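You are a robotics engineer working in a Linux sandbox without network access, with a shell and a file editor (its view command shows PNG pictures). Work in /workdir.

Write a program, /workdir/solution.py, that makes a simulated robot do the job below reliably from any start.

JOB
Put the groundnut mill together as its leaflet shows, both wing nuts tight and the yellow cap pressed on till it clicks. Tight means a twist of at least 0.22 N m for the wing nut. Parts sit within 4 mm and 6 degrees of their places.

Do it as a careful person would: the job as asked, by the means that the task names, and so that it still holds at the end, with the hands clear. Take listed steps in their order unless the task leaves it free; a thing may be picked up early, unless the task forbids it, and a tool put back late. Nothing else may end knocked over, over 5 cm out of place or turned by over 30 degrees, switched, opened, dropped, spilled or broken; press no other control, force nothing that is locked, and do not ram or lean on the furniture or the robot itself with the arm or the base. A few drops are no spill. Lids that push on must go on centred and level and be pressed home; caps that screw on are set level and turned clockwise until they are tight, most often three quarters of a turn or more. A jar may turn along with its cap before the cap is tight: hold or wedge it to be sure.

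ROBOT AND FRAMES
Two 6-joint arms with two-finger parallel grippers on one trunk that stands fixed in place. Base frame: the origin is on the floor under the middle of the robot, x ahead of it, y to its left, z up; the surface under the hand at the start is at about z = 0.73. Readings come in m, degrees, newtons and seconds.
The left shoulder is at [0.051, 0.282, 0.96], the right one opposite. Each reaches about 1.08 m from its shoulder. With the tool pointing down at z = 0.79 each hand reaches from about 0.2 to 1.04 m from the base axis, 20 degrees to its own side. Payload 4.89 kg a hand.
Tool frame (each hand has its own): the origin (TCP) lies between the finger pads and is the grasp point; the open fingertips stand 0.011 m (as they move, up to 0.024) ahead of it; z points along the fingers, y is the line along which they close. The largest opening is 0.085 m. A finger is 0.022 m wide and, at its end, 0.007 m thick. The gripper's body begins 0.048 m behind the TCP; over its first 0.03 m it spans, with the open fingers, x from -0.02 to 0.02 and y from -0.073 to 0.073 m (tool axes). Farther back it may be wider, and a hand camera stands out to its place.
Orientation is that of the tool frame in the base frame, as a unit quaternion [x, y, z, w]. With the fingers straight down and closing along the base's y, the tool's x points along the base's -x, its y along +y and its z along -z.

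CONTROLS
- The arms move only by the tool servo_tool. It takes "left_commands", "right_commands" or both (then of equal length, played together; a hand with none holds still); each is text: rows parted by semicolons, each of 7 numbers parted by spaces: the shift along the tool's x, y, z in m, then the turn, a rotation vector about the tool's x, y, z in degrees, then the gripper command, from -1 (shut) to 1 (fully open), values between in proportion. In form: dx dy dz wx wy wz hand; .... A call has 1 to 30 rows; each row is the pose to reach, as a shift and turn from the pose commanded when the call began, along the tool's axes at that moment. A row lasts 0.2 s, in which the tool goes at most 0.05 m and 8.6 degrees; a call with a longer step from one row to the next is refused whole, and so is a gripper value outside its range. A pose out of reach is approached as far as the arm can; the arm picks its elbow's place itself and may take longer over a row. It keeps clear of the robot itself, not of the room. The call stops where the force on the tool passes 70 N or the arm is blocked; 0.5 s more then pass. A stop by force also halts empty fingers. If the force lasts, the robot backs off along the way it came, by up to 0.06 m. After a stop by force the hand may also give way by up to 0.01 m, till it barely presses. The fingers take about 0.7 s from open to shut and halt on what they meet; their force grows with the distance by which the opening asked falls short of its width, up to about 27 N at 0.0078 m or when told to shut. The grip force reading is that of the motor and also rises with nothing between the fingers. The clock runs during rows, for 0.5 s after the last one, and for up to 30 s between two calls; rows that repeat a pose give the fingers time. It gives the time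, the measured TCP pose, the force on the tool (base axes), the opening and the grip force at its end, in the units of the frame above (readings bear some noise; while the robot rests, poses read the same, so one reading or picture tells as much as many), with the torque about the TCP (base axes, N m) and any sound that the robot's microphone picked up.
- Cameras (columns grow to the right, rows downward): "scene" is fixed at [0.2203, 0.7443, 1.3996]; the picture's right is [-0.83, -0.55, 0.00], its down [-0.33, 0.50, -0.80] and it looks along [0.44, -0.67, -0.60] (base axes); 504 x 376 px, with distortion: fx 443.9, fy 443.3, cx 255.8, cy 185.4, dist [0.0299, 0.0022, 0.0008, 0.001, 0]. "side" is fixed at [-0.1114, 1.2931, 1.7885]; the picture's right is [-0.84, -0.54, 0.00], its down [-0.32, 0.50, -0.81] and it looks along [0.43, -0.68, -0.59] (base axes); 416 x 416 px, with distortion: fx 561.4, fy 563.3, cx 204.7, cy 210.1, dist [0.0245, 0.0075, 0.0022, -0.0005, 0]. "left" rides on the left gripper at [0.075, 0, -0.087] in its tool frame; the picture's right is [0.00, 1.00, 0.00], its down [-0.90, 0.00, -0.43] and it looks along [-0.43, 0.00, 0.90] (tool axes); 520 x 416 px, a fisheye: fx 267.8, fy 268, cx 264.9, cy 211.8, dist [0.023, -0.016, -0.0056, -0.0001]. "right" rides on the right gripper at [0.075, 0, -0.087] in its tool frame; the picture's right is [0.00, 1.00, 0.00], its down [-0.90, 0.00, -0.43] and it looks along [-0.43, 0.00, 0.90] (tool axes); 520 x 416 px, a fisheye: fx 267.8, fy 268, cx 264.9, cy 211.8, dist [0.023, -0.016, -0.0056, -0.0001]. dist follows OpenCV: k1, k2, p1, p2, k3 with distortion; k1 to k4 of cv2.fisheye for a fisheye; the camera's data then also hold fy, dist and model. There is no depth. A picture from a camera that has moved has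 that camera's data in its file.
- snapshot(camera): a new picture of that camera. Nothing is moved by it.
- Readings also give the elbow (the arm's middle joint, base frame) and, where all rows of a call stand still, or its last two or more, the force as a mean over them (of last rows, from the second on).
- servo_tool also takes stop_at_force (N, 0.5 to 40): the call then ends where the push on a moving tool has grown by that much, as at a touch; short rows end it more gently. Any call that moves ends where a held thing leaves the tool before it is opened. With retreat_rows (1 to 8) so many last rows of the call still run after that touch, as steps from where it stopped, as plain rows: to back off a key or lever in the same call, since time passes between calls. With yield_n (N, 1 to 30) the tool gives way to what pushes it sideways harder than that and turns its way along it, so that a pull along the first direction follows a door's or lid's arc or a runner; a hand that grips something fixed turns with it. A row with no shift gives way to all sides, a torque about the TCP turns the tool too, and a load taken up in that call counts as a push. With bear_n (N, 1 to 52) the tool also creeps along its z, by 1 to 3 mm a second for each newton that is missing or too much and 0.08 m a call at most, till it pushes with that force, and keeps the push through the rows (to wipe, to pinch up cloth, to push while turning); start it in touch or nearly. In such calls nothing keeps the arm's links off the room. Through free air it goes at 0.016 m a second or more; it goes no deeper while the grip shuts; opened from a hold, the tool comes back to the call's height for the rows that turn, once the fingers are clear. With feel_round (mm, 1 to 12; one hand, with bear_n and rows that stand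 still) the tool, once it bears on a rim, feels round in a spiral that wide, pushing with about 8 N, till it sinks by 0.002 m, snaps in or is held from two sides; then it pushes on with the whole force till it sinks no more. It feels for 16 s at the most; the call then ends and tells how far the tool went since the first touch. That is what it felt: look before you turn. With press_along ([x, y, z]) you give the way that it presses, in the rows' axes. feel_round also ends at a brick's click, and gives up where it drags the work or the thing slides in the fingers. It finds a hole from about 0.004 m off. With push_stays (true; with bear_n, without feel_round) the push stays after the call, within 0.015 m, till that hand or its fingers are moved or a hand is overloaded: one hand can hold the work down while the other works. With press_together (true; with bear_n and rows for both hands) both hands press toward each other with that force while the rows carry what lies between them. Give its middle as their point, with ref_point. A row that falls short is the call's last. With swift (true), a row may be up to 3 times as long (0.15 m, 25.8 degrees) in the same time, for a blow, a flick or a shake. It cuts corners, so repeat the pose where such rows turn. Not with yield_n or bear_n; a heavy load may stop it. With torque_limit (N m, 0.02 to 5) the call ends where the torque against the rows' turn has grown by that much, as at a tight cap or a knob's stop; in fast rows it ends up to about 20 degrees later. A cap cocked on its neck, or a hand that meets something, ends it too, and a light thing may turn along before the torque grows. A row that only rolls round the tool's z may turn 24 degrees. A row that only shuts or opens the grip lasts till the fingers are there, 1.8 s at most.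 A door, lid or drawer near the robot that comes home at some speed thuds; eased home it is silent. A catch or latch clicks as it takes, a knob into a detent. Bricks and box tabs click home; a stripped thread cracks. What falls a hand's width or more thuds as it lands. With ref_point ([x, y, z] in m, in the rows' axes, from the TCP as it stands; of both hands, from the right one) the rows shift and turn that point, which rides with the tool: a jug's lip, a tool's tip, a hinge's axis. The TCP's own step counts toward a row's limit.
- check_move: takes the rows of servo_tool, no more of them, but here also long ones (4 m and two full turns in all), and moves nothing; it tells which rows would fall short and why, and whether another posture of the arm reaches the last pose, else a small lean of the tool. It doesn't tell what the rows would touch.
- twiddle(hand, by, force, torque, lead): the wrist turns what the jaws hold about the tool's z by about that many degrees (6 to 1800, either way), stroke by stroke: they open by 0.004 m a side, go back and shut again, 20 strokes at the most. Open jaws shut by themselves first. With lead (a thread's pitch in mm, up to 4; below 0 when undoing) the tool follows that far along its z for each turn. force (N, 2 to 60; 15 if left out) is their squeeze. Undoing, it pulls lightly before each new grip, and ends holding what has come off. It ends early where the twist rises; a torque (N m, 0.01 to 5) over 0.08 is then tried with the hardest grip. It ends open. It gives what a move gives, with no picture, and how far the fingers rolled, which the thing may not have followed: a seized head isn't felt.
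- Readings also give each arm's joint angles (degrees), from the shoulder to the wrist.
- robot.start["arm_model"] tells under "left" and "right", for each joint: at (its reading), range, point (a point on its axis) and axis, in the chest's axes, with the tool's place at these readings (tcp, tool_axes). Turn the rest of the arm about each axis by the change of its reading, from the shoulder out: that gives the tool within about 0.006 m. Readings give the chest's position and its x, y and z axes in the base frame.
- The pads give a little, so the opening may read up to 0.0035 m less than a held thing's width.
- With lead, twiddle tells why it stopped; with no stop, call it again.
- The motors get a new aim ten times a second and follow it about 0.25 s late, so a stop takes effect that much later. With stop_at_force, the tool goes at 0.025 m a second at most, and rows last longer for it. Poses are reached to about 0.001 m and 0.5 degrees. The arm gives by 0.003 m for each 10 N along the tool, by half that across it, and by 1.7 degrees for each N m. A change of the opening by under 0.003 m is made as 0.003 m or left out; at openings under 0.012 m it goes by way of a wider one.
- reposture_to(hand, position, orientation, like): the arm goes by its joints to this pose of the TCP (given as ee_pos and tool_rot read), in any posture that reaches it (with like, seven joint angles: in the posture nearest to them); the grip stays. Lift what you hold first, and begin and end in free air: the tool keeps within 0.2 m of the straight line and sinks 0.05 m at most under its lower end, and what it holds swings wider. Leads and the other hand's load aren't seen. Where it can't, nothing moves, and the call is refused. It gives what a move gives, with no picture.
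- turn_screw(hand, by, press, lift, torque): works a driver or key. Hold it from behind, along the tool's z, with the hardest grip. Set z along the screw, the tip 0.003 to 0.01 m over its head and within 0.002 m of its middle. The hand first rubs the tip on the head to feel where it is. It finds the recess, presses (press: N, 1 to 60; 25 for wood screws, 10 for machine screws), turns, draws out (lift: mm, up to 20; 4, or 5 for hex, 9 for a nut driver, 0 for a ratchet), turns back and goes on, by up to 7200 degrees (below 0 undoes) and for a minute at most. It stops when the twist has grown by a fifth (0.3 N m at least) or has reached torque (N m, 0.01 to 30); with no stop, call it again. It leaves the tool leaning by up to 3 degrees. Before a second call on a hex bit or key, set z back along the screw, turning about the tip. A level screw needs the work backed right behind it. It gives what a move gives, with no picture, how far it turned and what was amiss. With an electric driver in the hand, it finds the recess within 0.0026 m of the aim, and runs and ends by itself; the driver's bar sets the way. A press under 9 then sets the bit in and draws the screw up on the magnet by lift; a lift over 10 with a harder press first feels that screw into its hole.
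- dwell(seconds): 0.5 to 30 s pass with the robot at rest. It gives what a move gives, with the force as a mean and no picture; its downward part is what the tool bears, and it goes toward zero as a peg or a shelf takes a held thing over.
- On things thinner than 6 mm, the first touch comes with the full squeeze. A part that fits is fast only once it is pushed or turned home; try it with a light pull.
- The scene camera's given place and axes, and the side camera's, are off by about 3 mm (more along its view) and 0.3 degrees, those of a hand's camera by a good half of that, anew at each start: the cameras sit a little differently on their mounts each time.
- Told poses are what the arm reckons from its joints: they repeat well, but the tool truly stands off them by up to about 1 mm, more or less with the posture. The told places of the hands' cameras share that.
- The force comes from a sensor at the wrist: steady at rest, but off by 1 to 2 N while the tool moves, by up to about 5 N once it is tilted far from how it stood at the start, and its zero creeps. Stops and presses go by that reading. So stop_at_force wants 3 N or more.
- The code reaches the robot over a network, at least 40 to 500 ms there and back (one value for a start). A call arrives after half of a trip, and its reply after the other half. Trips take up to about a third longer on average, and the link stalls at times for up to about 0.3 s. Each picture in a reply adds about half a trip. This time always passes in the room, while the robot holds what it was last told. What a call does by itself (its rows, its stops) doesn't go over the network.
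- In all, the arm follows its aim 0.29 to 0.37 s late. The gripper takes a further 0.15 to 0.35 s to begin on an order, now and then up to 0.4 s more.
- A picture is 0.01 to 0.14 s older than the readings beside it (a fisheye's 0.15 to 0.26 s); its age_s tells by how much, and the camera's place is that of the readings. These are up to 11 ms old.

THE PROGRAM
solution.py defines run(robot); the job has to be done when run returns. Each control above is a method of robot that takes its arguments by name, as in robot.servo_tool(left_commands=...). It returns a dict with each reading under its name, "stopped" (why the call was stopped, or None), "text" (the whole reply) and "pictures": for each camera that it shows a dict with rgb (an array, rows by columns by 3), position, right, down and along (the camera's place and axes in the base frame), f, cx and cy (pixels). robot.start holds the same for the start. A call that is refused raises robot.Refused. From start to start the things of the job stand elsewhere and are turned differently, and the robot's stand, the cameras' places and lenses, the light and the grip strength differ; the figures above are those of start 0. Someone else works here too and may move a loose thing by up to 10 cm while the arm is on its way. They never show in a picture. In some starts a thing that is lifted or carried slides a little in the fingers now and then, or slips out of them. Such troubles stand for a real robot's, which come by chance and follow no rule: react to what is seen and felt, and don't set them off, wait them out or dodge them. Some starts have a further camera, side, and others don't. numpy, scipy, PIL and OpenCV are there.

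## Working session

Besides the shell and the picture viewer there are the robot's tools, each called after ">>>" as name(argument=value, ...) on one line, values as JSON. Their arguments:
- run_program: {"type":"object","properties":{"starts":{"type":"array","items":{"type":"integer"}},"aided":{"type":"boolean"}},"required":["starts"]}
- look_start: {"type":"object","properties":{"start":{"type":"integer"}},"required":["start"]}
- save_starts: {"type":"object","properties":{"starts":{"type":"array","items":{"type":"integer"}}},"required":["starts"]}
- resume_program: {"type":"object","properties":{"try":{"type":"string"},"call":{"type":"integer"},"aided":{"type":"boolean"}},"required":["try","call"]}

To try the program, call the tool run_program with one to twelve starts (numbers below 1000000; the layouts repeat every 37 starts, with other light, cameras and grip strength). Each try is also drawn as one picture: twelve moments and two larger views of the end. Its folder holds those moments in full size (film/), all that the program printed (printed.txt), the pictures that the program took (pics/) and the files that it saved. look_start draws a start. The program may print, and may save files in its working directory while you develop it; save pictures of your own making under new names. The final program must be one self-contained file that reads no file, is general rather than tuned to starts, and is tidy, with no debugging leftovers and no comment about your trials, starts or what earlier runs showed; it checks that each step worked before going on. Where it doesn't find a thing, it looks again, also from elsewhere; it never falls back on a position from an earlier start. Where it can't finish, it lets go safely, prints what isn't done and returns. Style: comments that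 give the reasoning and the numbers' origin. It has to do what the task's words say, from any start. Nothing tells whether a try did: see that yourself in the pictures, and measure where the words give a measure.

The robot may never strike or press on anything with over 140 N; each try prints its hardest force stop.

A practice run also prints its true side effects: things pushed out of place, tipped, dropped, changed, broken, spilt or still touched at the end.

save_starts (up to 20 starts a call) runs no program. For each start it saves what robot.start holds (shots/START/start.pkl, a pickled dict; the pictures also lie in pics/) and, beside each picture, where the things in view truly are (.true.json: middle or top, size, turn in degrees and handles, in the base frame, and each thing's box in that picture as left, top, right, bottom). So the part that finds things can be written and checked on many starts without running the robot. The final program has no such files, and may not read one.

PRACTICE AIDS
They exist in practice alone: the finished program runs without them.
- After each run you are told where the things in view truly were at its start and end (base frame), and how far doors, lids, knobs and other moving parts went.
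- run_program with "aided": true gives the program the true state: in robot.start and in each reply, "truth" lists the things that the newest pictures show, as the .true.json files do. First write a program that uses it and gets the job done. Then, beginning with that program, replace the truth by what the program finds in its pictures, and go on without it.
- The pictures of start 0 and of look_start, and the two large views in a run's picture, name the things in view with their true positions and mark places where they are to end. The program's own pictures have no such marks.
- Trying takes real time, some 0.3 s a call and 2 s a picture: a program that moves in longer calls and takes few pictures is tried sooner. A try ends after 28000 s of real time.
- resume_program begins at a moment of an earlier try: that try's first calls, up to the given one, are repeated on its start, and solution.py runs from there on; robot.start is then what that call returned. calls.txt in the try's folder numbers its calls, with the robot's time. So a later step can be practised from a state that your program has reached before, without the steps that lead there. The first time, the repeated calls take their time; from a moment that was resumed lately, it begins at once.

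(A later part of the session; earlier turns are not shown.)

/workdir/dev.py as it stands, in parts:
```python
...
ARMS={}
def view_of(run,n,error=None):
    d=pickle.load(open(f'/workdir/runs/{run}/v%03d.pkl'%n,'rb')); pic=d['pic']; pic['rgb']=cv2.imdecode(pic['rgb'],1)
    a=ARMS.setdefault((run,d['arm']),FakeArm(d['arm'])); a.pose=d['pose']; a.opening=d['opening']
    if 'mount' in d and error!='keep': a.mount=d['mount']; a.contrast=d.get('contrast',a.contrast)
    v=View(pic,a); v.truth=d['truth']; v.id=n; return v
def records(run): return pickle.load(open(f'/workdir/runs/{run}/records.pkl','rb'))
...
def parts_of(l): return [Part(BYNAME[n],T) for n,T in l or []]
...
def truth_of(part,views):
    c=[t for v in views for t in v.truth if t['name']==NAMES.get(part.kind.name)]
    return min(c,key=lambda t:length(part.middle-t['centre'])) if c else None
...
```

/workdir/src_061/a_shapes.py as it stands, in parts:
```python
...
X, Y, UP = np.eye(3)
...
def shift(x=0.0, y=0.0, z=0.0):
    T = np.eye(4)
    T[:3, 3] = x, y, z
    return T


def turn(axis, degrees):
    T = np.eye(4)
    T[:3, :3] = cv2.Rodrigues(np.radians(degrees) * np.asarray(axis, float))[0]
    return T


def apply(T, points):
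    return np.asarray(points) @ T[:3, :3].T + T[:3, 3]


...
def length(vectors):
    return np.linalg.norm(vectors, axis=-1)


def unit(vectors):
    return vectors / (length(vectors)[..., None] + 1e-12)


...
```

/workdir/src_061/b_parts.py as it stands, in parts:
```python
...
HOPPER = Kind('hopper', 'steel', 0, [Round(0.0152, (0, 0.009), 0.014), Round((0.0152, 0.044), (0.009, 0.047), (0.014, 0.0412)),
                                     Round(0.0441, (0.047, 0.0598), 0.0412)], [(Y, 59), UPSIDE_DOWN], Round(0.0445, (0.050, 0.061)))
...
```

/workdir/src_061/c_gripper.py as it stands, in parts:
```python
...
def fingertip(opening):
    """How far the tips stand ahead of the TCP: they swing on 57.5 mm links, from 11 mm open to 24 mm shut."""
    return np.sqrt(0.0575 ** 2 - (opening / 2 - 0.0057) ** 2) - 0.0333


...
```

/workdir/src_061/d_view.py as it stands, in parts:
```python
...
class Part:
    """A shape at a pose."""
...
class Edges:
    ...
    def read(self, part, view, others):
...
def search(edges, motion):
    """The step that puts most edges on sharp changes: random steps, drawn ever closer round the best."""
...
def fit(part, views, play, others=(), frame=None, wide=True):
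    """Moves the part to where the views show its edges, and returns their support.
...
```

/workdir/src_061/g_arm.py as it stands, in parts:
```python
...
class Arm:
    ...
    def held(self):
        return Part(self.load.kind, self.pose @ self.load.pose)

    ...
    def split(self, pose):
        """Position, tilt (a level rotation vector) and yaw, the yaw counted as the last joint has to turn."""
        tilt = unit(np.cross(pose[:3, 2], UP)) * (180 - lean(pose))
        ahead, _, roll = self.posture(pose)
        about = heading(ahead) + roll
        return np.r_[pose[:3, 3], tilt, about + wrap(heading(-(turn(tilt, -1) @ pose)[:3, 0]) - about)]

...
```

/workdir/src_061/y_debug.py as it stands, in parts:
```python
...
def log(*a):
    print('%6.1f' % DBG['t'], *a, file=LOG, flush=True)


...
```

```bash
cd /workdir; cat src/h_plan.py
```

```text
# ---------------------------------------------------------------------------------- grips and seats

EVERY_WAY = range(0, 360, 15)
PITCHES, FINE_PITCHES = (0, 15, -15, 30, -30, 45, -45), range(-45, 46, 3)

# How a standing part is taken. height: of the pads' lowest corner over the part's foot. yaws: at 0 the fingers
# close along the part's y. gap: room beside each open finger. aside: the grip's distance from the upright axis at x.
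Hold = collections.namedtuple('Hold', 'height width yaws gap aside pitches x', defaults=(EVERY_WAY, 0.006, 0.0, None, 0.0))
HOLDS = {
    PAN: Hold(0.015, 0.047, gap=0.0055),  # too wide for the hand: by its inner tube
    BUSH: Hold(0.027, 0.031),
    SPINDLE: Hold(0.153, 0.013, range(30, 360, 60), gap=0.007),  # on two flats
    BURR: Hold(0.0025, 0.0575),
    WORM: Hold(0.024, 0.024),
    SPACER: Hold(0.046, 0.018),
    PLATE: Hold(0.002, 0.071, (0, 15, -15, 30, -30, 180, 165, -165, 150, -150)),
    HOPPER: Hold(0.047, 0.004, gap=0.007, aside=0.043, pitches=(30, -30, 38, -38, 45, -45)),  # too wide: by its rim
    BRIDGE: Hold(0.002, 0.032, (0, 180)),
    NUT: Hold(0.0035, 0.0164, (0, 180), gap=0.007),  # its wings stand out at both sides of the pads
    CRANK: Hold(0.009, 0.0256, (90, -90)),  # closing across its arm, the pads would let it swing down
    CAP: Hold(0.003, 0.0223),
}
# Good for moving a part, but not for putting it in its seat: the nut by its wing tips, the crank by its knob, a bar by an eye.
ROUGH_HOLDS = {NUT: [Hold(height, 0.039, (90, -90)) for height in (0.008, 0.0135)],  # the higher one clears the base
               CRANK: [Hold(0.028, 0.021, (60, 90, 120, -60, -90, -120), x=0.0855)],
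               **dict.fromkeys((PLATE, BRIDGE), [Hold(0.002, 0.0256, (0, 30, -30, 180, 150, -150), x=x) for x in POSTS])}

# Where a part that has toppled is taken: points on it, the width there, and whether the fingers have to close along its x.
TOPPLED = {
    BUSH: ([(0, 0, 0.030)], 0.031, False),
    SPINDLE: ([(0, 0, 0.082), (0, 0, 0.092), (0, 0, 0.104)], 0.014, False),  # round its centre of mass, or it swings down
    WORM: ([(0, 0, 0.022)], 0.024, False),
    SPACER: ([(0, 0, 0.034), (0, 0, 0.048)], 0.018, False),
    HOPPER: ([(0, 0, 0.004)], 0.033, False),
    NUT: ([(0, 0, 0.012)], 0.039, True),
    CRANK: ([(0.0855, 0, 0.035)], 0.021, True),
    CAP: ([(0, 0, 0.009)], 0.0223, False),
}

# The leaflet's order. x: along the base. z: of the part's foot over the table.
# entries: the heights of its foot at which it has to find a post, a hole or a hexagon on the way down.
Seat = collections.namedtuple('Seat', 'kind x z entries')
POST_TOP, SPINDLE_TOP, SMALL_HEX, BIG_HEX = 0.187, 0.2225, 0.212, 0.194
THREAD = 0.0075  # how far over the bridge a wing nut comes to rest on its thread
SEATS = [Seat(BUSH, 0, 0.019, (0.044,)),
         Seat(PAN, 0, 0.014, (0.055, 0.044)),
         Seat(SPINDLE, 0, 0.021, (0.055,)),
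         Seat(BURR, 0, 0.061, (SPINDLE_TOP, BIG_HEX)),
         Seat(WORM, 0, 0.076, (SPINDLE_TOP, BIG_HEX)),
         *[Seat(SPACER, x, 0.014, (POST_TOP,)) for x in POSTS],
         Seat(PLATE, 0, 0.078, (SPINDLE_TOP, POST_TOP)),
         Seat(HOPPER, 0, 0.081, (SPINDLE_TOP, 0.116, 0.090)),
         *[Seat(SPACER, x, 0.090, (POST_TOP,)) for x in POSTS],
         Seat(BRIDGE, 0, 0.155, (SPINDLE_TOP, BIG_HEX, POST_TOP)),
         *[Seat(NUT, x, 0.167 + THREAD, (POST_TOP,)) for x in POSTS],
         Seat(CRANK, 0, 0.194, (SPINDLE_TOP, SMALL_HEX)),
         Seat(CAP, 0, 0.216, (SPINDLE_TOP,))]
BARS, ON_HEXAGON = (PLATE, BRIDGE), (BURR, WORM, CRANK)

# pose: of the TCP. held: the part, with its pose in the tool frame. hover: how far over the pose the hand takes its last look.
Grip = collections.namedtuple('Grip', 'cost arm pose held width opening hover')
# goal: the pose of the part, which the fingers let go of when it is still rise above that.
Plan = collections.namedtuple('Plan', 'cost grip goal rise')


def grip_pose(point, yaw, pitch, width, aside=0.0):
    """The TCP with the pads' lowest corner at the point's height, and most of the pads over the point."""
    sine, cosine = np.sin(np.radians(abs(pitch))), np.cos(np.radians(pitch))
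    front = shift(np.sign(pitch) * PAD * (cosine - 1 + abs(pitch) / 45), aside, PAD * sine)
    return shift(*point) @ turn(UP, yaw) @ front @ turn(Y, -pitch) @ DOWN @ shift(z=-fingertip(width))


def swung(point, degrees):
    """The turn about the upright through a point, as when fingers that close askew turn a part straight."""
    return shift(*point) @ turn(UP, degrees) @ inverse(shift(*point))


def is_upright(part):
    return part.pose[2, 2] > 0.97


def is_upside_down(part):
    return part.pose[2, 2] < -0.97


def grip_poses(part, rough=True, pitches=PITCHES):
    """Yields the TCP's pose, the part's pose once it is gripped, the width and the gap of each way to take a part."""
    kind = part.kind
    if is_upright(part) or kind is HOPPER and not is_standing(part):
        for hold in [HOLDS[kind], *ROUGH_HOLDS.get(kind, []) * rough]:
            for yaw, pitch, aside in itertools.product(hold.yaws, hold.pitches or pitches, {hold.aside, -hold.aside}):
                yield part.pose @ grip_pose((hold.x, 0, hold.height), yaw, pitch, hold.width, aside), part.pose, hold.width, hold.gap
        # Fingers that close askew on a wing nut turn it straight.
        for askew, yaw, pitch in itertools.product((20, -20, 40, -40) * (rough and kind is NUT), (0, 180), pitches):
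            pose, hold = part.pose @ turn(UP, askew), HOLDS[NUT]
            yield pose @ grip_pose((0, 0, hold.height), yaw, pitch, hold.width), pose, hold.width, hold.gap + abs(askew) / 10000
    elif kind in TOPPLED and (rough or kind not in (NUT, CRANK, CAP)):
        points, width, along_x = TOPPLED[kind]
        floor = max(TABLE, part.skin[:, 2].min())
        rolls = kind in (BUSH, WORM, SPACER, CAP) and not is_standing(part)
        # A spacer goes on either end up; the spindle is taken to face the fingers with two flats.
        poses = {SPACER: [part.pose, end_for_end(part)], SPINDLE: [part.pose @ turn(UP, heading(part.pose[2]) + 30)]}
        for pose in poses.get(kind, [part.pose]):
            first = heading(pose[:3, 0]) + 90 if along_x else heading(pose[:3, 2])
            yaws = EVERY_WAY if is_standing(part) and not along_x else (first, first + 180)
            for (x, y, z), yaw, pitch in itertools.product(apply(pose, points), yaws, (*pitches, 38, -38, 55, -55)):
                point = x, y, max(z - 0.010, floor + 0.002)
                tool = grip_pose(point, yaw, pitch, width)
                # With the camera under the hand, the righted spindle would hide its own foot from it.
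                if rough or kind is not SPINDLE or tool[2, 0] > 0:
                    yield tool, pose, width, 0.007
                for swing in (swung(point, 30), swung(point, -30)) * (rough and rolls):
                    yield swing @ tool, swing @ pose, width, 0.016
        for yaw, pitch in itertools.product((90, -90) * (rough and rolls), pitches):
            by_its_ends = grip_pose(part.middle - 0.006 * UP, heading(part.pose[:3, 2]) + yaw, pitch, kind.height)
            yield by_its_ends, part.pose, kind.height, 0.007


def end_grip_poses(part):
    """Like grip_poses, for a spacer or worm that has rolled in between other things: many tries near its two ends."""
    if part.kind in (SPACER, WORM) and not is_standing(part):
        width, tries = TOPPLED[part.kind][1], np.random.default_rng(0).uniform(-1, 1, (400, 4)) * (0.003, 0.003, 30, 25)
        for pose, yaw, (along, aside, askew, pitch) in itertools.product((part.pose, end_for_end(part)), (0, 180), tries):
            point = *apply(pose, (part.kind.height - 0.004 + along) * UP)[:2], TABLE + 0.004
            move = shift(*aside * np.cross(pose[:3, 2], UP)) @ swung(point, askew)
            yield move @ grip_pose(point, heading(pose[:3, 2]) + yaw, pitch, width), move @ pose, width, 0.007


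def strain(arm, pose, relief):
    """A cost for the arm's posture: tilted or nearly stretched, it is less exact. None if it is out of reach or in the way."""
    spare = arm.spare(pose)
    if spare < 0 or relief.lift(arm.limbs(pose), SNUG) > 0:
        return None
    return (180 - lean(pose)) / 15 + max(0, 1 - spare / 0.03) + max(0, abs(arm.posture(pose)[2]) - 120) / 100


def crowding(points, relief):
    """A cost for how near things are to the points; None if they touch."""
    return next((cost for margin, cost in ((ROOMY, 0.0), (SNUG, 0.8), (TIGHT, 2.5)) if relief.lift(points, margin) < -0.0005), None)


def find_grips(arms, part, relief, poses):
    """Those of the ways to take a part that an arm can come down to among the things in the relief."""
    own, grips = Relief(part.skin), []
    for pose, part_pose, width, gap in poses:
        opening = min(round(width + 2 * gap, 3), OPEN)
        points = apply(pose, hand_points(opening))
        crowded = crowding(points, relief)
        if crowded is None or own.lift(points, TIGHT / 2) > 0:
            continue
        crowded += 20 * (1 - abs(part_pose[:3, 2] @ part.pose[:3, 2]))  # a part that is turned straight may push something
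        hover = np.clip(own.lift(points, ROOMY) + 0.02, 0.035, 0.07)
        highest = raised(pose, max(hover, relief.lift(points, ROOMY) + 0.012))
        for arm in arms:
            cost = strain(arm, pose, relief)
            if cost is not None and arm.spare(highest) >= 0:
                grips.append(Grip(cost + crowded, arm, pose, Part(part.kind, inverse(pose) @ part_pose), width, opening, hover))
    return grips


def burdens(part, other):
    """Whether a part stands or leans on another one."""
    points = part.skin
    under = other.distance(points[:, None] * (1, 1, 0) + np.outer(TABLE + np.arange(0.003, 0.04, 0.006), UP)) < 0.001
    return other is not part and bool((under & (points[:, 2:] > TABLE + np.arange(0.003, 0.04, 0.006))).any()) and \
        part.middle[2] > other.middle[2]


def first_with_a_way(plans, relief, above):
    """The cheapest plan for which there is a way from the grip to above the goal."""
    for plan in sorted(plans, key=lambda p: p.cost)[:25]:
        grip = plan.grip
        if grip.arm.route(grip.pose, raised(plan.goal, above) @ inverse(grip.held.pose), relief, carried(grip.width, grip.held), low=True):
            return plan
    return None


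def plan_seating(grips, seat, goals, relief):
    """The best of the grips, and of the goals (the seat at each of its turns), for putting a part in its seat.

    Where the hand would meet the spindle or a post it lets go early, once the part is 20 mm past its last entry,
    and the part slides the rest of the way.
    """
    most_rise, above = max(0.0, seat.entries[-1] - 0.02 - seat.z), seat.entries[0] + 0.008 - seat.z
    judged, plans = {}, []

    def judge(grip, pose):
        points = apply(pose, hand_points(grip.opening))
        rise, roomy = (max(0.0, relief.lift(points, margin) + 0.0008) for margin in (TIGHT, SNUG))
        if rise > most_rise + 0.0015 or grip.arm.spare(raised(pose, above)) < 0:
            return None, 0
        rise += 0.003 * (rise > 0.0015)
        cost = strain(grip.arm, raised(pose, rise), relief)
        unseen = relief.lift(apply(raised(pose, above), SIGHT), SNUG) > 0
        return cost if cost is None else cost + (roomy > rise + 0.002) + 3 * unseen + 10 * rise + 600 * max(0, rise - 0.066), rise

    for grip, goal in itertools.product(grips, goals):
        pose = goal @ inverse(grip.held.pose)
        key = grip.arm.name, grip.opening, *np.round(pose[:3].ravel(), 3)
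        if key not in judged:
            judged[key] = judge(grip, pose)
        cost, rise = judged[key]
        if cost is not None:
            rolled = abs(grip.arm.posture(pose)[2] - grip.arm.posture(grip.pose)[2])
            # A bar that is gripped askew cocks both ways when a post's tip swings it, and then does not find the post.
            askew = grip.held.pose[1, 0] ** 2 * (seat.kind in BARS)
            # From below, the camera sees too little of the hopper's spout to place it.
            from_below = seat.kind is HOPPER and pose[2, 0] < 0
            plans.append(Plan(grip.cost + cost + rolled / 400 + 14 * askew + 2.5 * from_below, grip, goal, rise))
    return first_with_a_way(plans, relief, above)


def can_tip(grip):
    """Whether the hand leans enough to turn a part by a right angle; it can lean by 63 degrees the other way."""
    return lean(grip.pose) < 153


def stances(part, grip):
    """Yields the turns at which a gripped part may be put down, each with the way in which it then lies (0 if it stands).

    A toppled part is turned upright about the line between the pads, or as far as the wrist allows. Or it is laid down
    again, its top toward the robot, so that a hand that leans outward can take it. The spindle cannot stand at all.
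    """
    pose = grip.pose @ grip.held.pose
    pose[:3, 3] = 0
    axis = grip.pose[:3, 1] if is_standing(part) else unit(np.cross(pose[:3, 2], UP))
    turns = {min(lean(pose), most) for most in (180, 105, 90)} if part.kind is not SPINDLE else ()
    if is_upside_down(part):
        turns = (90, -90, 105, -105) if can_tip(grip) else (0,)
    yield from ((turn(UP, yaw) @ turn(axis, righted) @ pose, 0) for righted in turns for yaw in range(0, 360, 45))
    if not is_standing(part):
        yield from ((turn(UP, way - heading(pose[:3, 2])) @ pose, way) for way in (125, 150, 210, 235))


def plan_dragging(grips, part, relief, area):
    """The best plan for sliding a bar over the table, away from what lies against it."""
    def overlap(points):
        return (relief.height(points, 0) > points[:, 2] + 0.001).sum()

    def can_follow(grip, step):
        poses = [shift(*share * step) @ grip.pose for share in (0.33, 0.67, 1)]
        return all(None not in (strain(grip.arm, pose, relief), crowding(apply(pose, hand_points(grip.opening)), relief)) for pose in poses)

    plans, skin, grips = [], part.skin, sorted(grips, key=lambda g: g.cost)
    for way, distance in itertools.product(range(0, 360, 15), (0.03, 0.06)):
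        step = distance * turn(UP, way)[:3, 0]
        crowded = crowding(skin + step + 0.001 * UP, relief)
        if crowded is not None and all(overlap(skin + share * step) <= overlap(skin) for share in np.arange(0.1, 1, 0.1)):
            grip = next((grip for grip in grips if can_follow(grip, step)), None)
            outside = area.find_simplex((part.middle + step)[:2]) < 0
            if grip:
                plans.append(Plan(grip.cost + 2 * crowded + 10 * distance + 3 * outside, grip, shift(*step) @ part.pose, 0.0))
    return min(plans, key=lambda plan: plan.cost, default=None)


def plan_staging(grips, part, relief, reserved, area):
    """The best plan for putting a part on a free spot in the area, well within reach.

    reserved is the relief with all that the spot has to keep clear of.
    """
    kind, spots = part.kind, grid((0.45, -0.3, TABLE), (0.9, 0.55, TABLE), 0.015).reshape(-1, 3)
    spots = spots[length((spots - part.middle)[:, :2]) > 0.03 * is_standing(part)]
    free = reserved.CELL * ndimage.distance_transform_edt(reserved.height_map(TIGHT) < TABLE + 0.001)
    wanted = length(kind.high[:2] - kind.low[:2]) / 2 + 0.04

    @functools.cache
    def best_spots(arm, way):
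        """A lying part needs room along its length, and beyond its top for the leaning hand."""
        along = np.linspace(-kind.height / 2, max(kind.height / 2, 0.06), 9) if way else [0]
        covered = [spots + step * turn(UP, way)[:3, 0] for step in along]
        room = np.min([free[reserved.cells(points)] for points in covered], axis=0)
        inside = np.flatnonzero(np.all([area.find_simplex(points[:, :2]) >= 0 for points in covered], axis=0))
        far = np.maximum(length((spots - arm.shoulder)[:, :2]) - 0.78, 0)
        costs = 60 * np.maximum(wanted - room, 0) + 40 * far + 2 * length(spots - part.middle)
        return [(costs[k], spots[k]) for k in inside[np.argsort(costs[inside])[:40:10]]]

    plans = []
    for grip in sorted(grips, key=lambda g: (is_upside_down(part) and not can_tip(g), g.cost))[:80]:
        arm, body = grip.arm, carried(grip.opening, grip.held)
        for turned, way in stances(part, grip):
            # Fingertips that reach past a small part have to let it fall the last few millimetres.
            rest = rested(kind, turned)
            fall = max(0, TABLE - apply(rest @ inverse(grip.held.pose), body)[:, 2].min())
            for spot_cost, spot in best_spots(arm, way) * int(fall < 0.008):
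                goal = shift(*spot[:2]) @ rest
                tool = raised(goal, fall) @ inverse(grip.held.pose)
                cost = strain(arm, tool, relief)
                crowded = None if cost is None else crowding(apply(raised(tool, 0.001), body), reserved)
                if crowded is not None:
                    cost += spot_cost + crowded + 500 * fall + lean(goal) / 8 + abs(arm.posture(tool)[2] - arm.posture(grip.pose)[2]) / 400
                    plans.append(Plan(grip.cost + cost, grip, goal, 0.0))
        # A toppled part is best stood upright at once, which takes one of the dearer, leaning grips.
        if len(plans) > (150 if is_upright(part) else 1000):
            break
    return first_with_a_way(plans, relief, 0.02)
```

```bash
cd /workdir; cat > t_hp.py <<'EOF'
import re,glob
for f in sorted(glob.glob('runs/05[0127]*/log.txt')+glob.glob('runs/06*/log.txt')):
    L=open(f).read().split('\n'); on=False; out=''
    for l in L:
        if 'PLAN hopper' in l and 'goal' in l and l.split('goal')[1].strip().split(']')[0].split()[-1].startswith('0.811'): on=True; out=re.search(r'(left|right).*tilt (\S+) roll (\S+)',l).group(0)[:4]+' '+' '.join(re.search(r'tilt (\S+) roll (\S+)',l).groups())
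        elif on and 'LOAD' in l: out+=' | L '+re.search(r'sup (\S+)',l).group(1)+'/'+re.search(r'why (\S+)',l).group(1)+' '+(re.search(r'ERR (.*?) why',l) or [0,''])[1]+' '+re.search(r'(\[\d+\]) cpu',l).group(1)
        elif on and 'LOWERED' in l: out+=' '+re.search(r'foot (\S+)',l).group(1)
        elif on and ('SEATED' in l or 'RETRY' in l): on=False; print(f.split('/')[1],out[:230], 'RETRY'*('RETRY' in l))
EOF
python3 t_hp.py
```

```text
050_start421 left 45->45 -102->-105 | L 0.59/0.61 [-0.4  0.3  0.3] tilt 3/1.8 [74] 0.0882 0.0793 
050_start423 left 45->45 107->109 | L 0.44/0.62 [ 0.2  1.5 -0.3] tilt 3/4.1 [69] 0.0808 
050_start431 left 45->45 100->101 | L 0.45/0.62 [ 0.8 -0.1  0.2] tilt 3/4.1 [65] 0.081 
050_start432 left 45->45 -89->-88 | L 0.43/0.62 [ 0.3 -0.6 -0.9] tilt 4/5.3 [124] 0.0802 
050_start433 left 45->45 -93->-93 | L 0.44/0.66 [ 1.3 -0.8 -0.7] tilt 3/3.7 [69] 0.0877 0.0799 
050_start434 left 45->45 -87->-98 | L 0.45/0.60 [ 0.7 -1.1 -0. ] tilt 3/3.7 [64] 0.0799 
050_start435 left 45->45 -62->-63 | L 0.64/0.68 [ 0.2 -0.4 -0.7] tilt 3/1.9 [66] 0.0876 0.0789 
051_start436 righ 45->45 108->104 | L 0.41/0.54 [ 1.2  0.5 -1.2] tilt 4/4.3 [67] 0.0799 
051_start437 left 45->45 -115->-106 | L 0.55/0.58 [ 0.3 -0.6  0.6] tilt 2/1.6 [65] 0.0815 
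051_start438 left 45->45 -56->-55 | L 0.43/0.58 [ 0.8 -0.5 -0.5] tilt 3/3.6 [62] 0.081 
051_start439 left 45->45 -53->-51 | L 0.63/0.64 [0.7 0.2 0.2] tilt 2/1.9 [70] 0.0815 
051_start440 left 45->45 -92->-100 | L 0.41/0.61 [1.4 0.1 0.1] tilt 4/5.0 [64] 0.0805 
051_start441 left 45->45 117->118 | L 0.60/0.62 [0.4 0.2 0. ] tilt 3/1.8 [64] 0.0817 
051_start442 left 45->45 -63->-56 | L 0.42/0.56 [ 0.9  0.8 -0.2] tilt 4/4.7 [63] 0.0809 
051_start443 left 45->45 -80->-80 | L 0.43/0.62 [ 1.6  1.1 -0.3] tilt 3/3.9 [124] 0.0803 
052_start444 left 45->45 -96->-96 | L 0.36/0.58 [ 0.1 -0.5 -0.9] tilt 4/4.7 [63] 0.0806 
052_start446 left 45->45 83->86 | L 0.60/0.62 [-0.4 -0.4 -0.5] tilt 3/1.7 [63] RETRY
052_start446 righ 45->45 151->116 | L 0.49/0.62 [ 1.7  0.2 -1.1] tilt 2/5.0 [93] 0.0873 0.0776 
052_start449 left 45->45 92->86 | L 0.37/0.56 [ 0.3  1.  -0.9] tilt 4/5.5 [94] RETRY
052_start449 left 45->45 -47->-101 | L 0.54/0.57 [ 0.1  1.  -0.9] tilt 3/1.1 [124] 0.0815 
052_start452 left 45->45 -102->-100 | L 0.59/0.56 [ 0.1  0.4 -0.9] tilt 2/0.5 [67] 0.0864 0.0797 
052_start454 righ 45->45 120->114 | L 0.42/0.58 [ 1.3  1.1 -1.1] tilt 4/7.4 [95] 0.0875 0.0782 
052_start455 left 45->45 -112->-114 | L 0.44/0.64 [ 0.7 -0.3 -1.4] tilt 3/4.3 [65] 0.0886 0.077 
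052_start464 left 45->45 82->85 | L 0.47/0.63 [1.6 0.2 0.1] tilt 2/3.8 [121] 0.09 0.0791 
057_start445 left 45->45 -110->-110 | L 0.46/0.68 [-0.8  0.8 -1.6] tilt 4/5.4 [66] 0.079 
057_start447 left 45->45 -65->-64 | L 0.42/0.63 [ 0.4 -0.5 -2.3] tilt 4/4.9 [64] 0.0834 
057_start448 left 45->45 80->79 | L 0.47/0.65 [ 1.1 -0.  -0.8] tilt 3/5.2 [64] 0.0797 
057_start450 left 45->45 -110->-119 | L 0.42/0.59 [ 0.2 -0.3 -1.3] tilt 4/4.5 [97] 0.086 0.079 
057_start451 left 45->45 -118->-118 | L 0.58/0.59 [-0.2  0.3 -0.7] tilt 3/1.5 [95] 0.0889 0.0792 
057_start453 left 45->45 -71->-65 | L 0.43/0.61 [ 0.6  1.  -1.4] tilt 4/5.0 [67] 0.0799 
057_start456 left 45->45 50->47 | L 0.69/0.69 [-0.   0.1 -0.4] tilt 2/1.6 [65] 0.0808 
057_start480 left 45->45 58->65 | L 0.64/0.67 [ 0.5  0.1 -0.3] tilt 3/1.9 [72] 0.0813 
060_start457 left 45->45 56->59 | L 0.44/0.59 [ 0.1 -0.4 -0.6] tilt 4/6.1 [63] 0.0798 
060_start459 left 45->45 84->87 | L 0.46/0.66 [ 1.  -0.1 -1.2] tilt 3/3.6 [92] 0.0808 
060_start461 left 45->45 45->45 | L 0.47/0.66 [-0.6 -1.  -1. ] tilt 4/5.1 [64] 0.0799 
060_start462 left 45->45 81->81 | L 0.50/0.66 [ 0.4  0.6 -1. ] tilt 2/3.4 [93] 0.1137 0.088 0.0774 
060_start463 left 45->45 -71->-67 | L 0.71/0.71 [-0.5  0.4 -1.6] tilt 1/1.5 [63] 0.0799 
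060_start465 left 45->45 -112->-101 | L 0.44/0.59 [ 1.6  1.  -0.1] tilt 3/5.5 [68] 0.0878 0.0801 
060_start466 righ 38->38 -93->-91 | L 0.58/0.59 [ 0.8 -0.6 -0.4] tilt 2/2.2 [94] 0.0814 
061_start458 left 45->45 -102->-105 | L 0.47/0.64 [ 1.  -0.5 -0.5] tilt 3/3.9 [74] 0.0798 
061_start460 left 45->45 -73->-80 | L 0.57/0.56 [0.6 0.2 0.1] tilt 2/1.6 [67] 0.0814 
061_start467 left 45->45 -63->-61 | L 0.45/0.62 [ 0.8 -0.2 -1.2] tilt 4/4.5 [64] 0.0801 
061_start470 left 45->45 -93->-93 | L 0.43/0.60 [ 0.5  0.3 -1.3] tilt 3/4.7 [68] 0.0801 
061_start473 righ 38->38 108->105 | L 0.40/0.63 [ 1.5  0.7 -0.9] tilt 3/4.7 [96] 0.0791 
061_start477 left 45->45 88->89 | L 0.48/0.62 [ 0.2 -0.2 -0. ] tilt 4/6.3 [63] 0.115 0.0806 
061_start487 righ 45->45 -107->-109 | L 0.48/0.65 [ 1.1  0.3 -1.6] tilt 4/4.1 [67] 0.0799 
061_start488 left 45->45 -95->-95 | L 0.45/0.62 [0.9 0.4 0.3] tilt 3/3.4 [72] 0.0816 
062_start468 left 45->45 100->102 | L 0.64/0.66 [-0.   0.4 -0.6] tilt 3/2.0 [63] 0.0867 0.0795 
062_start469 left 45->45 -90->-88 | L 0.58/0.60 [ 0.3 -0.1  0.6] tilt 2/2.1 [70] 0.0815 
062_start471 left 45->45 -87->-98 | L 0.45/0.58 [ 1.1 -0.3 -0.3] tilt 3/4.0 [64] 0.0791 
062_start472 left 45->45 -62->-62 | L 0.44/0.69 [-1.   0.4 -0.5] tilt 4/5.2 [66] 0.08 
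062_start474 left 45->45 79->75 | L 0.65/0.70 [-0.   1.3 -0.2] tilt 4/1.0 [91] 0.1147 0.1089 0.1056 0.1064 0.1028 0.0957 0.0956 | L 0.57/0.60 [0.8 2.6 0.8] tilt 4/0.2 [92] 0.1172 0.1107 0.1129 0.111 | L 0.45/0.67 [-0.7  0.6 -0.6] tilt 2/3.3 [9 
062_start475 left 45->45 -57->-55 | L 0.60/0.62 [ 0.2  0.6 -0.5] tilt 3/1.3 [63] 0.0872 0.0798 
062_start476 righ 45->45 -118->-114 | L 0.48/0.63 [ 0.9  0.5 -0.8] tilt 3/4.1 [94] 0.0803 
062_start478 left 45->45 118->118 | L 0.66/0.68 [-0.4 -1.1 -0.9] tilt 3/1.3 [65] 0.0879 0.0798 
```

```bash
cd /workdir; cat > t_hp2.py <<'EOF'
from dev import *
import os
rows=[]
for run in sorted(os.listdir('runs')):
    if run[:3] not in('050','051','052','057','060','061','062') or not os.path.exists(f'runs/{run}/records.pkl'): continue
    R=records(run)
    for i,r in enumerate(R):
        if r['tag']=='load' and r['part'][0]=='hopper':
            v=view_of(run,r['views'][0]); mill=parts_of(r['mill']); arm=v.arm
            t=truth_of(Part(HOPPER,r['before']),[v])
            tb=truth_of(mill[0],[v])
            if t is None or tb is None: break
            bias=(mill[0].middle-tb['centre'])*(1,1,0)
            pose=v.hand.pose
            def frame_of(held):
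                frame = shift(*apply(pose, (fingertip(arm.opening) - 0.005) * UP))
                across, along = pose[:3, 1], held.pose[:3, 2]
                frame[:3, :3] = np.column_stack([unit(np.cross(across, along)), across, np.cross(unit(np.cross(across, along)), across)])
                return frame
            h0=Part(HOPPER,r['before']); F=frame_of(h0)
            out=unit((h0.middle-F[:3,3])*(1,1,0)); axis=np.cross(UP,out)   # +turn lowers the far side
            def sag(d): return shift(*F[:3,3])@turn(axis,d)@shift(*-F[:3,3])@r['before']
            tz=(turn(axis,t['tilt']))[:3,2]; spout=np.array(t['centre'])-0.03*tz+bias
            def err(T): e=(T[:3,3]-spout)*1000; return e@out,e@axis,np.degrees(np.arcsin(T[:3,2]@out)),np.degrees(np.arcsin(T[:3,2]@axis))
            res=[err(r['part'][1]),err(sag(3))]; sup=[]
            for d,play in ((3,(0.001,0.0003,0.001,1.5,1.0,0)),(3,(0.001,0.0003,0.001,0.5,1.0,0)),(3,(0.001,0.001,0.001,0.15,1.0,0))):
                h=Part(HOPPER,sag(d)); s=fit(h,[v],np.array(play),mill,F,wide=False); res.append(err(h.pose)); sup.append(s)
            h=Part(HOPPER,sag(3)); s=fit(h,[v],3.5*np.array((0.001,0.0003,0.001,1.5,1.0,0)),mill,F); res.append(err(h.pose)); sup.append(s)
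            rows.append((t['tilt'],res,sup))
            print(run,t['tilt'],' | '.join('%5.1f %4.1f %4.1f'%e[:3] for e in res),np.round(sup,2)) if len(rows)%3==0 or '474' in run else 0
            break
    ARMS.clear()
A=np.array([r[1] for r in rows]); T=np.array([r[0] for r in rows]); S=np.array([r[2] for r in rows])
for k in range(A.shape[1]): print(k,'mean',A[:,k].mean(0).round(2),'sd',A[:,k].std(0).round(2),'worst',length(A[:,k,:2]).max().round(1),'rms',np.sqrt((A[:,k,:2]**2).sum(1).mean()).round(2),'corr',np.corrcoef(T,A[:,k,2])[0,1].round(2))
print(S.mean(0),S.min(0),(S[:,3]-S[:,0]).max(),(S[:,3]-S[:,1]).max(),(S[:,3]-S[:,2]).max())
EOF
python3 t_hp2.py
```

```text
050_start431 3   4.4  0.8 -3.9 |  -2.1 -0.8  2.8 |  -0.3 -0.7  1.0 |  -1.4 -0.4  2.1 |  -2.0 -0.2  2.7 |   4.7  1.1 -4.1 [0.45 0.44 0.43 0.62]
050_start434 3   4.8 -1.0 -3.7 |  -1.7 -0.1  3.2 |   0.2 -0.5  1.0 |  -1.4 -0.5  2.6 |  -2.2 -0.2  3.2 |   4.8 -1.5 -3.7 [0.43 0.36 0.3  0.61]
051_start437 2   1.1 -0.1 -1.5 |  -3.6  0.2  2.9 |  -2.2  0.2  1.6 |  -2.9  0.0  2.3 |  -3.3 -0.1  2.8 |   2.2 -0.4 -2.7 [0.41 0.4  0.4  0.58]
051_start440 4   5.8  1.0 -4.9 |  -2.0 -0.0  3.0 |  -3.2  0.9  3.9 |  -2.6  1.0  3.3 |  -2.4  0.9  3.1 |   5.9  0.9 -4.9 [0.31 0.3  0.29 0.61]
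051_start443 3   4.3  0.8 -3.7 |  -2.8  0.6  3.3 |  -0.7 -0.1  1.2 |  -2.2 -0.3  2.7 |  -2.7 -0.5  3.1 |   4.2  0.8 -3.7 [0.42 0.37 0.35 0.62]
052_start449 4   5.2  1.8 -4.8 |  -2.2  0.8  2.7 |  -1.2  0.4  1.5 |  -2.0  0.6  2.4 |  -2.4  0.7  2.6 |   5.3  1.9 -4.9 [0.31 0.29 0.27 0.56]
052_start455 3   4.7 -1.0 -3.8 |  -2.0  0.3  2.8 |  -0.2 -0.1  1.0 |  -1.2 -0.2  2.1 |  -1.7 -0.3  2.6 |   4.4 -1.1 -3.6 [0.44 0.44 0.42 0.64]
057_start447 4   5.2 -0.9 -4.4 |  -2.5  0.3  3.0 |  -1.1 -0.1  1.7 |  -2.0 -0.1  2.5 |  -2.2 -0.2  2.9 |   5.5  0.4 -4.8 [0.34 0.32 0.32 0.62]
057_start451 3   1.3 -0.6 -1.3 |  -2.8  0.1  3.1 |  -1.4  0.0  1.3 |  -2.3 -0.1  2.4 |  -3.0 -0.2  3.0 |   2.8 -0.8 -3.2 [0.42 0.4  0.4  0.59]
057_start480 3   1.9 -1.0 -1.7 |  -2.6  0.5  2.8 |  -0.9 -0.6  1.0 |  -1.8 -0.9  2.0 |  -2.4 -0.9  2.6 |   3.6 -1.5 -3.4 [0.45 0.45 0.45 0.67]
060_start461 4   4.7  0.9 -5.0 |  -2.8  0.3  2.7 |  -1.4  0.2  1.3 |  -2.3  0.4  2.4 |  -2.6  0.4  2.6 |   4.8  0.8 -5.0 [0.38 0.33 0.32 0.66]
060_start465 3   4.2  3.5 -4.6 |  -2.9  0.8  3.0 |  -1.5  1.2  1.2 |  -2.8  1.0  2.5 |  -3.2  0.8  2.9 |   4.0  1.5 -4.2 [0.42 0.35 0.34 0.59]
061_start460 2   2.5  0.7 -1.5 |  -1.8  0.6  2.9 |  -0.9  0.7  1.7 |  -1.6  0.4  2.5 |  -2.0  0.3  2.8 |   4.7  2.8 -4.2 [0.44 0.44 0.43 0.56]
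061_start473 3   5.4 -1.3 -4.7 |  -1.5 -0.2  3.0 |   0.6 -0.2  0.9 |  -0.8  0.4  2.5 |  -1.3  0.6  3.0 |   5.4 -1.3 -4.7 [0.36 0.3  0.27 0.64]
061_start488 3   3.3 -0.3 -2.8 |  -2.4  2.3  3.3 |  -0.6  1.0  1.3 |  -1.7  0.9  2.4 |  -2.5  0.9  3.2 |   3.2 -0.3 -2.6 [0.44 0.43 0.41 0.63]
062_start471 3   4.7 -0.5 -3.8 |  -1.6  1.0  2.8 |   0.2  0.2  0.8 |  -1.0  0.2  2.2 |  -1.8  0.5  2.8 |   4.6 -0.8 -3.7 [0.44 0.42 0.37 0.58]
062_start474 4   2.0 -0.2 -0.9 |  -1.8 -0.9  2.8 |  -1.5 -0.2  2.4 |  -1.7 -0.3  2.6 |  -1.9 -0.5  2.8 |   4.3  1.8 -3.5 [0.42 0.42 0.42 0.7 ]
062_start475 3   2.8 -0.5 -1.1 |  -1.5  0.5  3.1 |   0.1  0.3  1.4 |  -0.8  0.1  2.4 |  -1.4  0.0  2.9 |   5.1 -0.9 -3.7 [0.45 0.45 0.44 0.62]
0 mean [ 3.87 -0.01 -3.38  0.03] sd [1.5  1.12 1.57 1.28] worst 7.9 rms 4.3 corr -0.69
1 mean [-2.28  0.11  2.98 -0.01] sd [0.59 0.9  0.19 0.18] worst 4.0 rms 2.52 corr -0.24
2 mean [-0.9  -0.05  1.47  0.28] sd [0.81 0.8  0.58 0.49] worst 3.9 rms 1.46 corr -0.02
3 mean [-1.84 -0.06  2.44  0.25] sd [0.63 0.79 0.28 0.52] worst 3.9 rms 2.1 corr 0.03
4 mean [-2.33 -0.08  2.89  0.21] sd [0.59 0.79 0.2  0.52] worst 3.9 rms 2.54 corr -0.21
5 mean [ 4.36  0.03 -3.9   0.03] sd [1.09 1.06 0.94 1.37] worst 7.3 rms 4.61 corr -0.69
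[0.4041 0.3819 0.3668 0.6239] [0.2336 0.1922 0.1706 0.5425] 0.37347880966852803 0.414876090401882 0.43643843729721044
```

```bash
cd /workdir; sed -i 's/axis=np.cross(UP,out) /axis=-np.cross(UP,out) /' t_hp2.py; python3 t_hp2.py
```

```text
050_start431 3   1.3 -0.8 -3.9 |   0.8  0.8 -3.2 |   0.6 -0.4 -3.0 |   0.6 -0.4 -3.1 |   0.7 -0.3 -3.2 |   2.1  1.3 -5.6 [0.62 0.62 0.62 0.6 ]
050_start434 3   1.6  1.0 -3.7 |   1.2  0.1 -2.8 |   1.4  0.3 -3.2 |   1.2  0.2 -3.0 |   0.9  0.1 -2.8 |   1.6  0.4 -3.5 [0.6  0.6  0.59 0.61]
051_start437 2  -1.0  0.1 -1.5 |   0.4 -0.2 -3.1 |  -0.1  0.3 -2.6 |   0.0  0.3 -2.8 |   0.3  0.3 -3.1 |   0.1  0.4 -2.7 [0.57 0.57 0.57 0.58]
051_start440 4   1.6 -1.0 -4.9 |  -0.1  0.0 -3.0 |   1.3 -0.8 -4.4 |   0.4 -0.8 -3.2 |   0.2 -0.6 -2.9 |   1.6 -1.1 -4.9 [0.61 0.59 0.58 0.61]
051_start443 3   1.1 -0.8 -3.7 |   0.2 -0.6 -2.7 |   0.8 -0.6 -3.4 |   0.5 -0.6 -3.0 |   0.2 -0.6 -2.7 |   1.1 -0.9 -3.7 [0.62 0.62 0.61 0.62]
052_start449 4   1.0 -1.8 -4.8 |  -0.3 -0.8 -3.3 |  -0.5 -1.1 -3.2 |  -0.4 -1.1 -3.3 |  -0.4 -1.1 -3.4 |   1.5  1.3 -5.7 [0.55 0.55 0.55 0.53]
052_start455 3   1.5  1.0 -3.8 |   0.9 -0.3 -3.2 |   0.8  0.5 -3.1 |   0.9  0.4 -3.2 |   1.0  0.4 -3.3 |   1.5  1.0 -3.8 [0.63 0.63 0.63 0.64]
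057_start447 4   1.0  0.9 -4.4 |  -0.6 -0.3 -3.0 |   0.0 -0.8 -3.4 |  -0.4 -0.7 -2.9 |  -0.4 -0.6 -3.0 |   0.9 -1.1 -4.7 [0.58 0.58 0.59 0.59]
057_start451 3  -1.8  0.6 -1.3 |   0.1 -0.1 -2.9 |  -0.6  0.7 -2.8 |  -0.6  0.8 -2.8 |  -0.6  0.7 -3.0 |  -0.4  0.9 -3.2 [0.59 0.59 0.59 0.59]
057_start480 3  -1.2  1.0 -1.7 |   0.3 -0.5 -3.2 |   1.2 -1.5 -4.1 |   0.8 -1.4 -3.6 |   0.5 -1.4 -3.2 |   0.6  1.5 -3.5 [0.42 0.41 0.4  0.66]
060_start461 4   0.5 -0.9 -5.0 |  -1.0 -0.3 -3.3 |   0.3 -0.6 -4.8 |  -0.6 -0.6 -3.6 |  -0.8 -0.4 -3.3 |   0.4 -0.9 -5.0 [0.65 0.64 0.63 0.66]
060_start465 3   1.0 -3.5 -4.6 |   0.0 -0.8 -3.0 |  -0.1 -1.3 -3.2 |  -0.2 -1.1 -3.1 |  -0.2 -1.0 -3.1 |   1.2 -3.9 -4.9 [0.59 0.58 0.58 0.59]
061_start460 2   0.4 -0.7 -1.5 |   2.1 -0.6 -3.1 |   1.6 -0.5 -2.8 |   1.7 -0.4 -2.9 |   1.7 -0.4 -3.0 |   2.6 -2.8 -4.2 [0.57 0.56 0.56 0.56]
061_start473 3   2.2  1.3 -4.7 |   1.3  0.2 -3.0 |   2.0  1.3 -4.2 |   1.4  1.2 -3.5 |   1.0  0.8 -3.1 |   2.4  1.2 -4.9 [0.63 0.61 0.59 0.63]
061_start488 3   0.2  0.3 -2.8 |   0.6 -2.3 -2.7 |   1.2 -3.0 -3.5 |   0.9 -3.0 -3.1 |   0.5 -3.0 -2.7 |   0.4  0.3 -3.0 [0.36 0.36 0.35 0.62]
062_start471 3   1.6  0.5 -3.8 |   1.3 -1.0 -3.2 |   1.1 -0.4 -3.2 |   1.0 -0.4 -3.1 |   1.0 -0.4 -3.1 |   1.6 -0.4 -3.8 [0.6  0.61 0.61 0.61]
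062_start474 4  -2.2  0.2 -0.9 |   0.1  0.9 -3.2 |   0.0  1.8 -3.3 |  -0.0  1.8 -3.3 |  -0.1  1.9 -3.3 |   0.1 -1.9 -3.5 [0.49 0.49 0.49 0.7 ]
062_start475 3  -0.3  0.5 -1.1 |   1.5 -0.5 -2.9 |   1.2 -0.1 -2.7 |   1.3 -0.2 -2.8 |   1.4 -0.2 -2.9 |   2.1  0.9 -3.8 [0.6  0.6  0.6  0.62]
0 mean [ 0.59  0.01 -3.38 -0.03] sd [1.14 1.12 1.57 1.28] worst 3.7 rms 1.7 corr -0.69
1 mean [ 0.53 -0.11 -3.02  0.01] sd [0.95 0.9  0.19 0.18] worst 3.0 rms 1.41 corr -0.24
2 mean [ 0.7  -0.17 -3.4   0.15] sd [0.92 0.99 0.56 0.63] worst 3.3 rms 1.53 corr -0.47
3 mean [ 0.46 -0.15 -3.12  0.14] sd [0.94 1.01 0.26 0.68] worst 3.2 rms 1.47 corr -0.3
4 mean [ 0.34 -0.14 -3.03  0.14] sd [0.92 1.01 0.2  0.65] worst 3.3 rms 1.41 corr -0.24
5 mean [ 1.25 -0.08 -4.21  0.03] sd [0.91 1.35 1.05 1.62] worst 4.1 rms 2.05 corr -0.62
[0.5775 0.5735 0.5705 0.6205] [0.3557 0.3502 0.345  0.5321] 0.2842819401601536 0.28248453869643897 0.2842055413089819
```

```bash
cd /workdir; python3 - <<'EOF'
s=open('t_hp2.py').read()
a=s.index("            for d,play in"); b=s.index("            rows.append")
s=s[:a]+"""            for d,tilt in ((3,0.15),(3,0.3),(3,0.6),(2.5,0.3)):
                play=np.array((0.001,0.0003,0.001,tilt,1.0,0))
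                h,w=Part(HOPPER,sag(d)),Part(HOPPER,sag(d)); s=fit(h,[v],play,mill,F,wide=False); sw=fit(w,[v],3.5*play,mill,F)
                res.append(err((w if sw>s+0.08 else h).pose)); sup.append(max(s,sw*(sw>s+0.08)))
"""+s[b:]
open('t_hp2.py','w').write(s)
EOF
python3 t_hp2.py | tail -12
```

```text
061_start473 3   2.2  1.3 -4.7 |   1.3  0.2 -3.0 |   1.1  0.8 -3.1 |   1.2  0.9 -3.2 |   1.5  1.2 -3.7 |   0.7  0.2 -2.7 [0.59 0.6  0.62 0.6 ]
061_start488 3   0.2  0.3 -2.8 |   0.6 -2.3 -2.7 |   0.3  0.3 -2.9 |   0.3  0.3 -3.0 |   0.3  0.3 -2.9 |   0.2  0.3 -2.8 [0.62 0.62 0.62 0.62]
062_start471 3   1.6  0.5 -3.8 |   1.3 -1.0 -3.2 |   1.0 -0.4 -3.1 |   1.0 -0.4 -3.1 |   1.0 -0.4 -3.1 |   0.6 -0.4 -2.7 [0.61 0.6  0.61 0.6 ]
062_start474 4  -2.2  0.2 -0.9 |   0.1  0.9 -3.2 |   0.1 -1.8 -3.5 |   0.1 -1.8 -3.5 |   0.1 -1.8 -3.5 |   0.1 -1.8 -3.5 [0.7 0.7 0.7 0.7]
062_start475 3  -0.3  0.5 -1.1 |   1.5 -0.5 -2.9 |   1.4 -0.2 -2.9 |   1.4 -0.2 -2.9 |   1.3 -0.2 -2.8 |   1.0  0.1 -2.5 [0.6  0.6  0.6  0.61]
0 mean [ 0.59  0.01 -3.38 -0.03] sd [1.14 1.12 1.57 1.28] worst 3.7 rms 1.7 corr -0.69
1 mean [ 0.53 -0.11 -3.02  0.01] sd [0.95 0.9  0.19 0.18] worst 3.0 rms 1.41 corr -0.24
2 mean [ 0.31 -0.13 -3.03  0.1 ] sd [0.83 0.83 0.26 0.89] worst 2.2 rms 1.23 corr -0.34
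3 mean [ 0.32 -0.13 -3.04  0.09] sd [0.83 0.84 0.28 0.9 ] worst 2.3 rms 1.23 corr -0.38
4 mean [ 0.46 -0.16 -3.19  0.13] sd [0.9  0.94 0.46 1.02] worst 4.0 rms 1.39 corr -0.23
5 mean [-0.04 -0.05 -2.61  0.01] sd [0.84 0.79 0.28 0.88] worst 2.3 rms 1.16 corr -0.3
[0.6111 0.6121 0.6123 0.6063] [0.5347 0.5354 0.5351 0.5297] 0.010043068587157755 0.008769755677785374 0.04813065731319266
```

```bash
cd /workdir; cat > t_fr.py <<'EOF'
import re,glob,numpy as np,collections
for f in sorted(glob.glob('runs/05[0127]*/log.txt')+glob.glob('runs/06*/log.txt')):
    L=open(f).read().split('\n'); kind=None; p0=None; seq=[]; last=None
    for l in L:
        m=re.search(r'PLAN (.*?) \[',l)
        if m: kind=m.group(1)
        m=re.search(r' \. \d+ [lr] \d+ \[(.*?)\]',l)
        if m:
            p=np.array(m.group(1).split(),float)
            if 'feel_round' in l:
                if p0 is None: p0=last
                seq.append(round(1000*np.linalg.norm((p-p0)[:2]),1))
            last=p
        if ('SEATED' in l or 'NUDGE' in l or 'RETRY' in l) and seq:
            if max(seq)>4 or 'SEATED' not in l: print(f.split('/')[1],kind,seq,l.split()[1] if l[0]==' ' or ' ' in l[:7] else l[6:14])
            seq=[]; p0=None
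EOF
python3 t_fr.py; grep -n "def turn" -A6 src/a_shapes.py
```

```text
050_start421 hopper [np.float64(8.4)] SEATED
050_start435 hopper [np.float64(7.2)] SEATED
052_start455 hopper [np.float64(6.9)] SEATED
052_start464 bush [np.float64(0.3)] RETRY
057_start450 hopper [np.float64(5.4)] SEATED
057_start451 hopper [np.float64(8.2)] SEATED
060_start462 hopper [np.float64(4.5), np.float64(7.3)] SEATED
060_start465 hopper [np.float64(6.5)] SEATED
062_start474 hopper [np.float64(5.6), np.float64(10.0), np.float64(9.7), np.float64(17.0), np.float64(22.3), np.float64(26.5)] NUDGE
062_start474 hopper [np.float64(5.7), np.float64(3.6), np.float64(5.9)] NUDGE
062_start474 crank [np.float64(1.5), np.float64(4.5), np.float64(4.0)] SEATED
062_start475 hopper [np.float64(5.7)] SEATED
062_start478 hopper [np.float64(6.0)] SEATED
43:def turn(axis, degrees):
44-    T = np.eye(4)
45-    T[:3, :3] = cv2.Rodrigues(np.radians(degrees) * np.asarray(axis, float))[0]
46-    return T
47-
48-
49-def apply(T, points):
```

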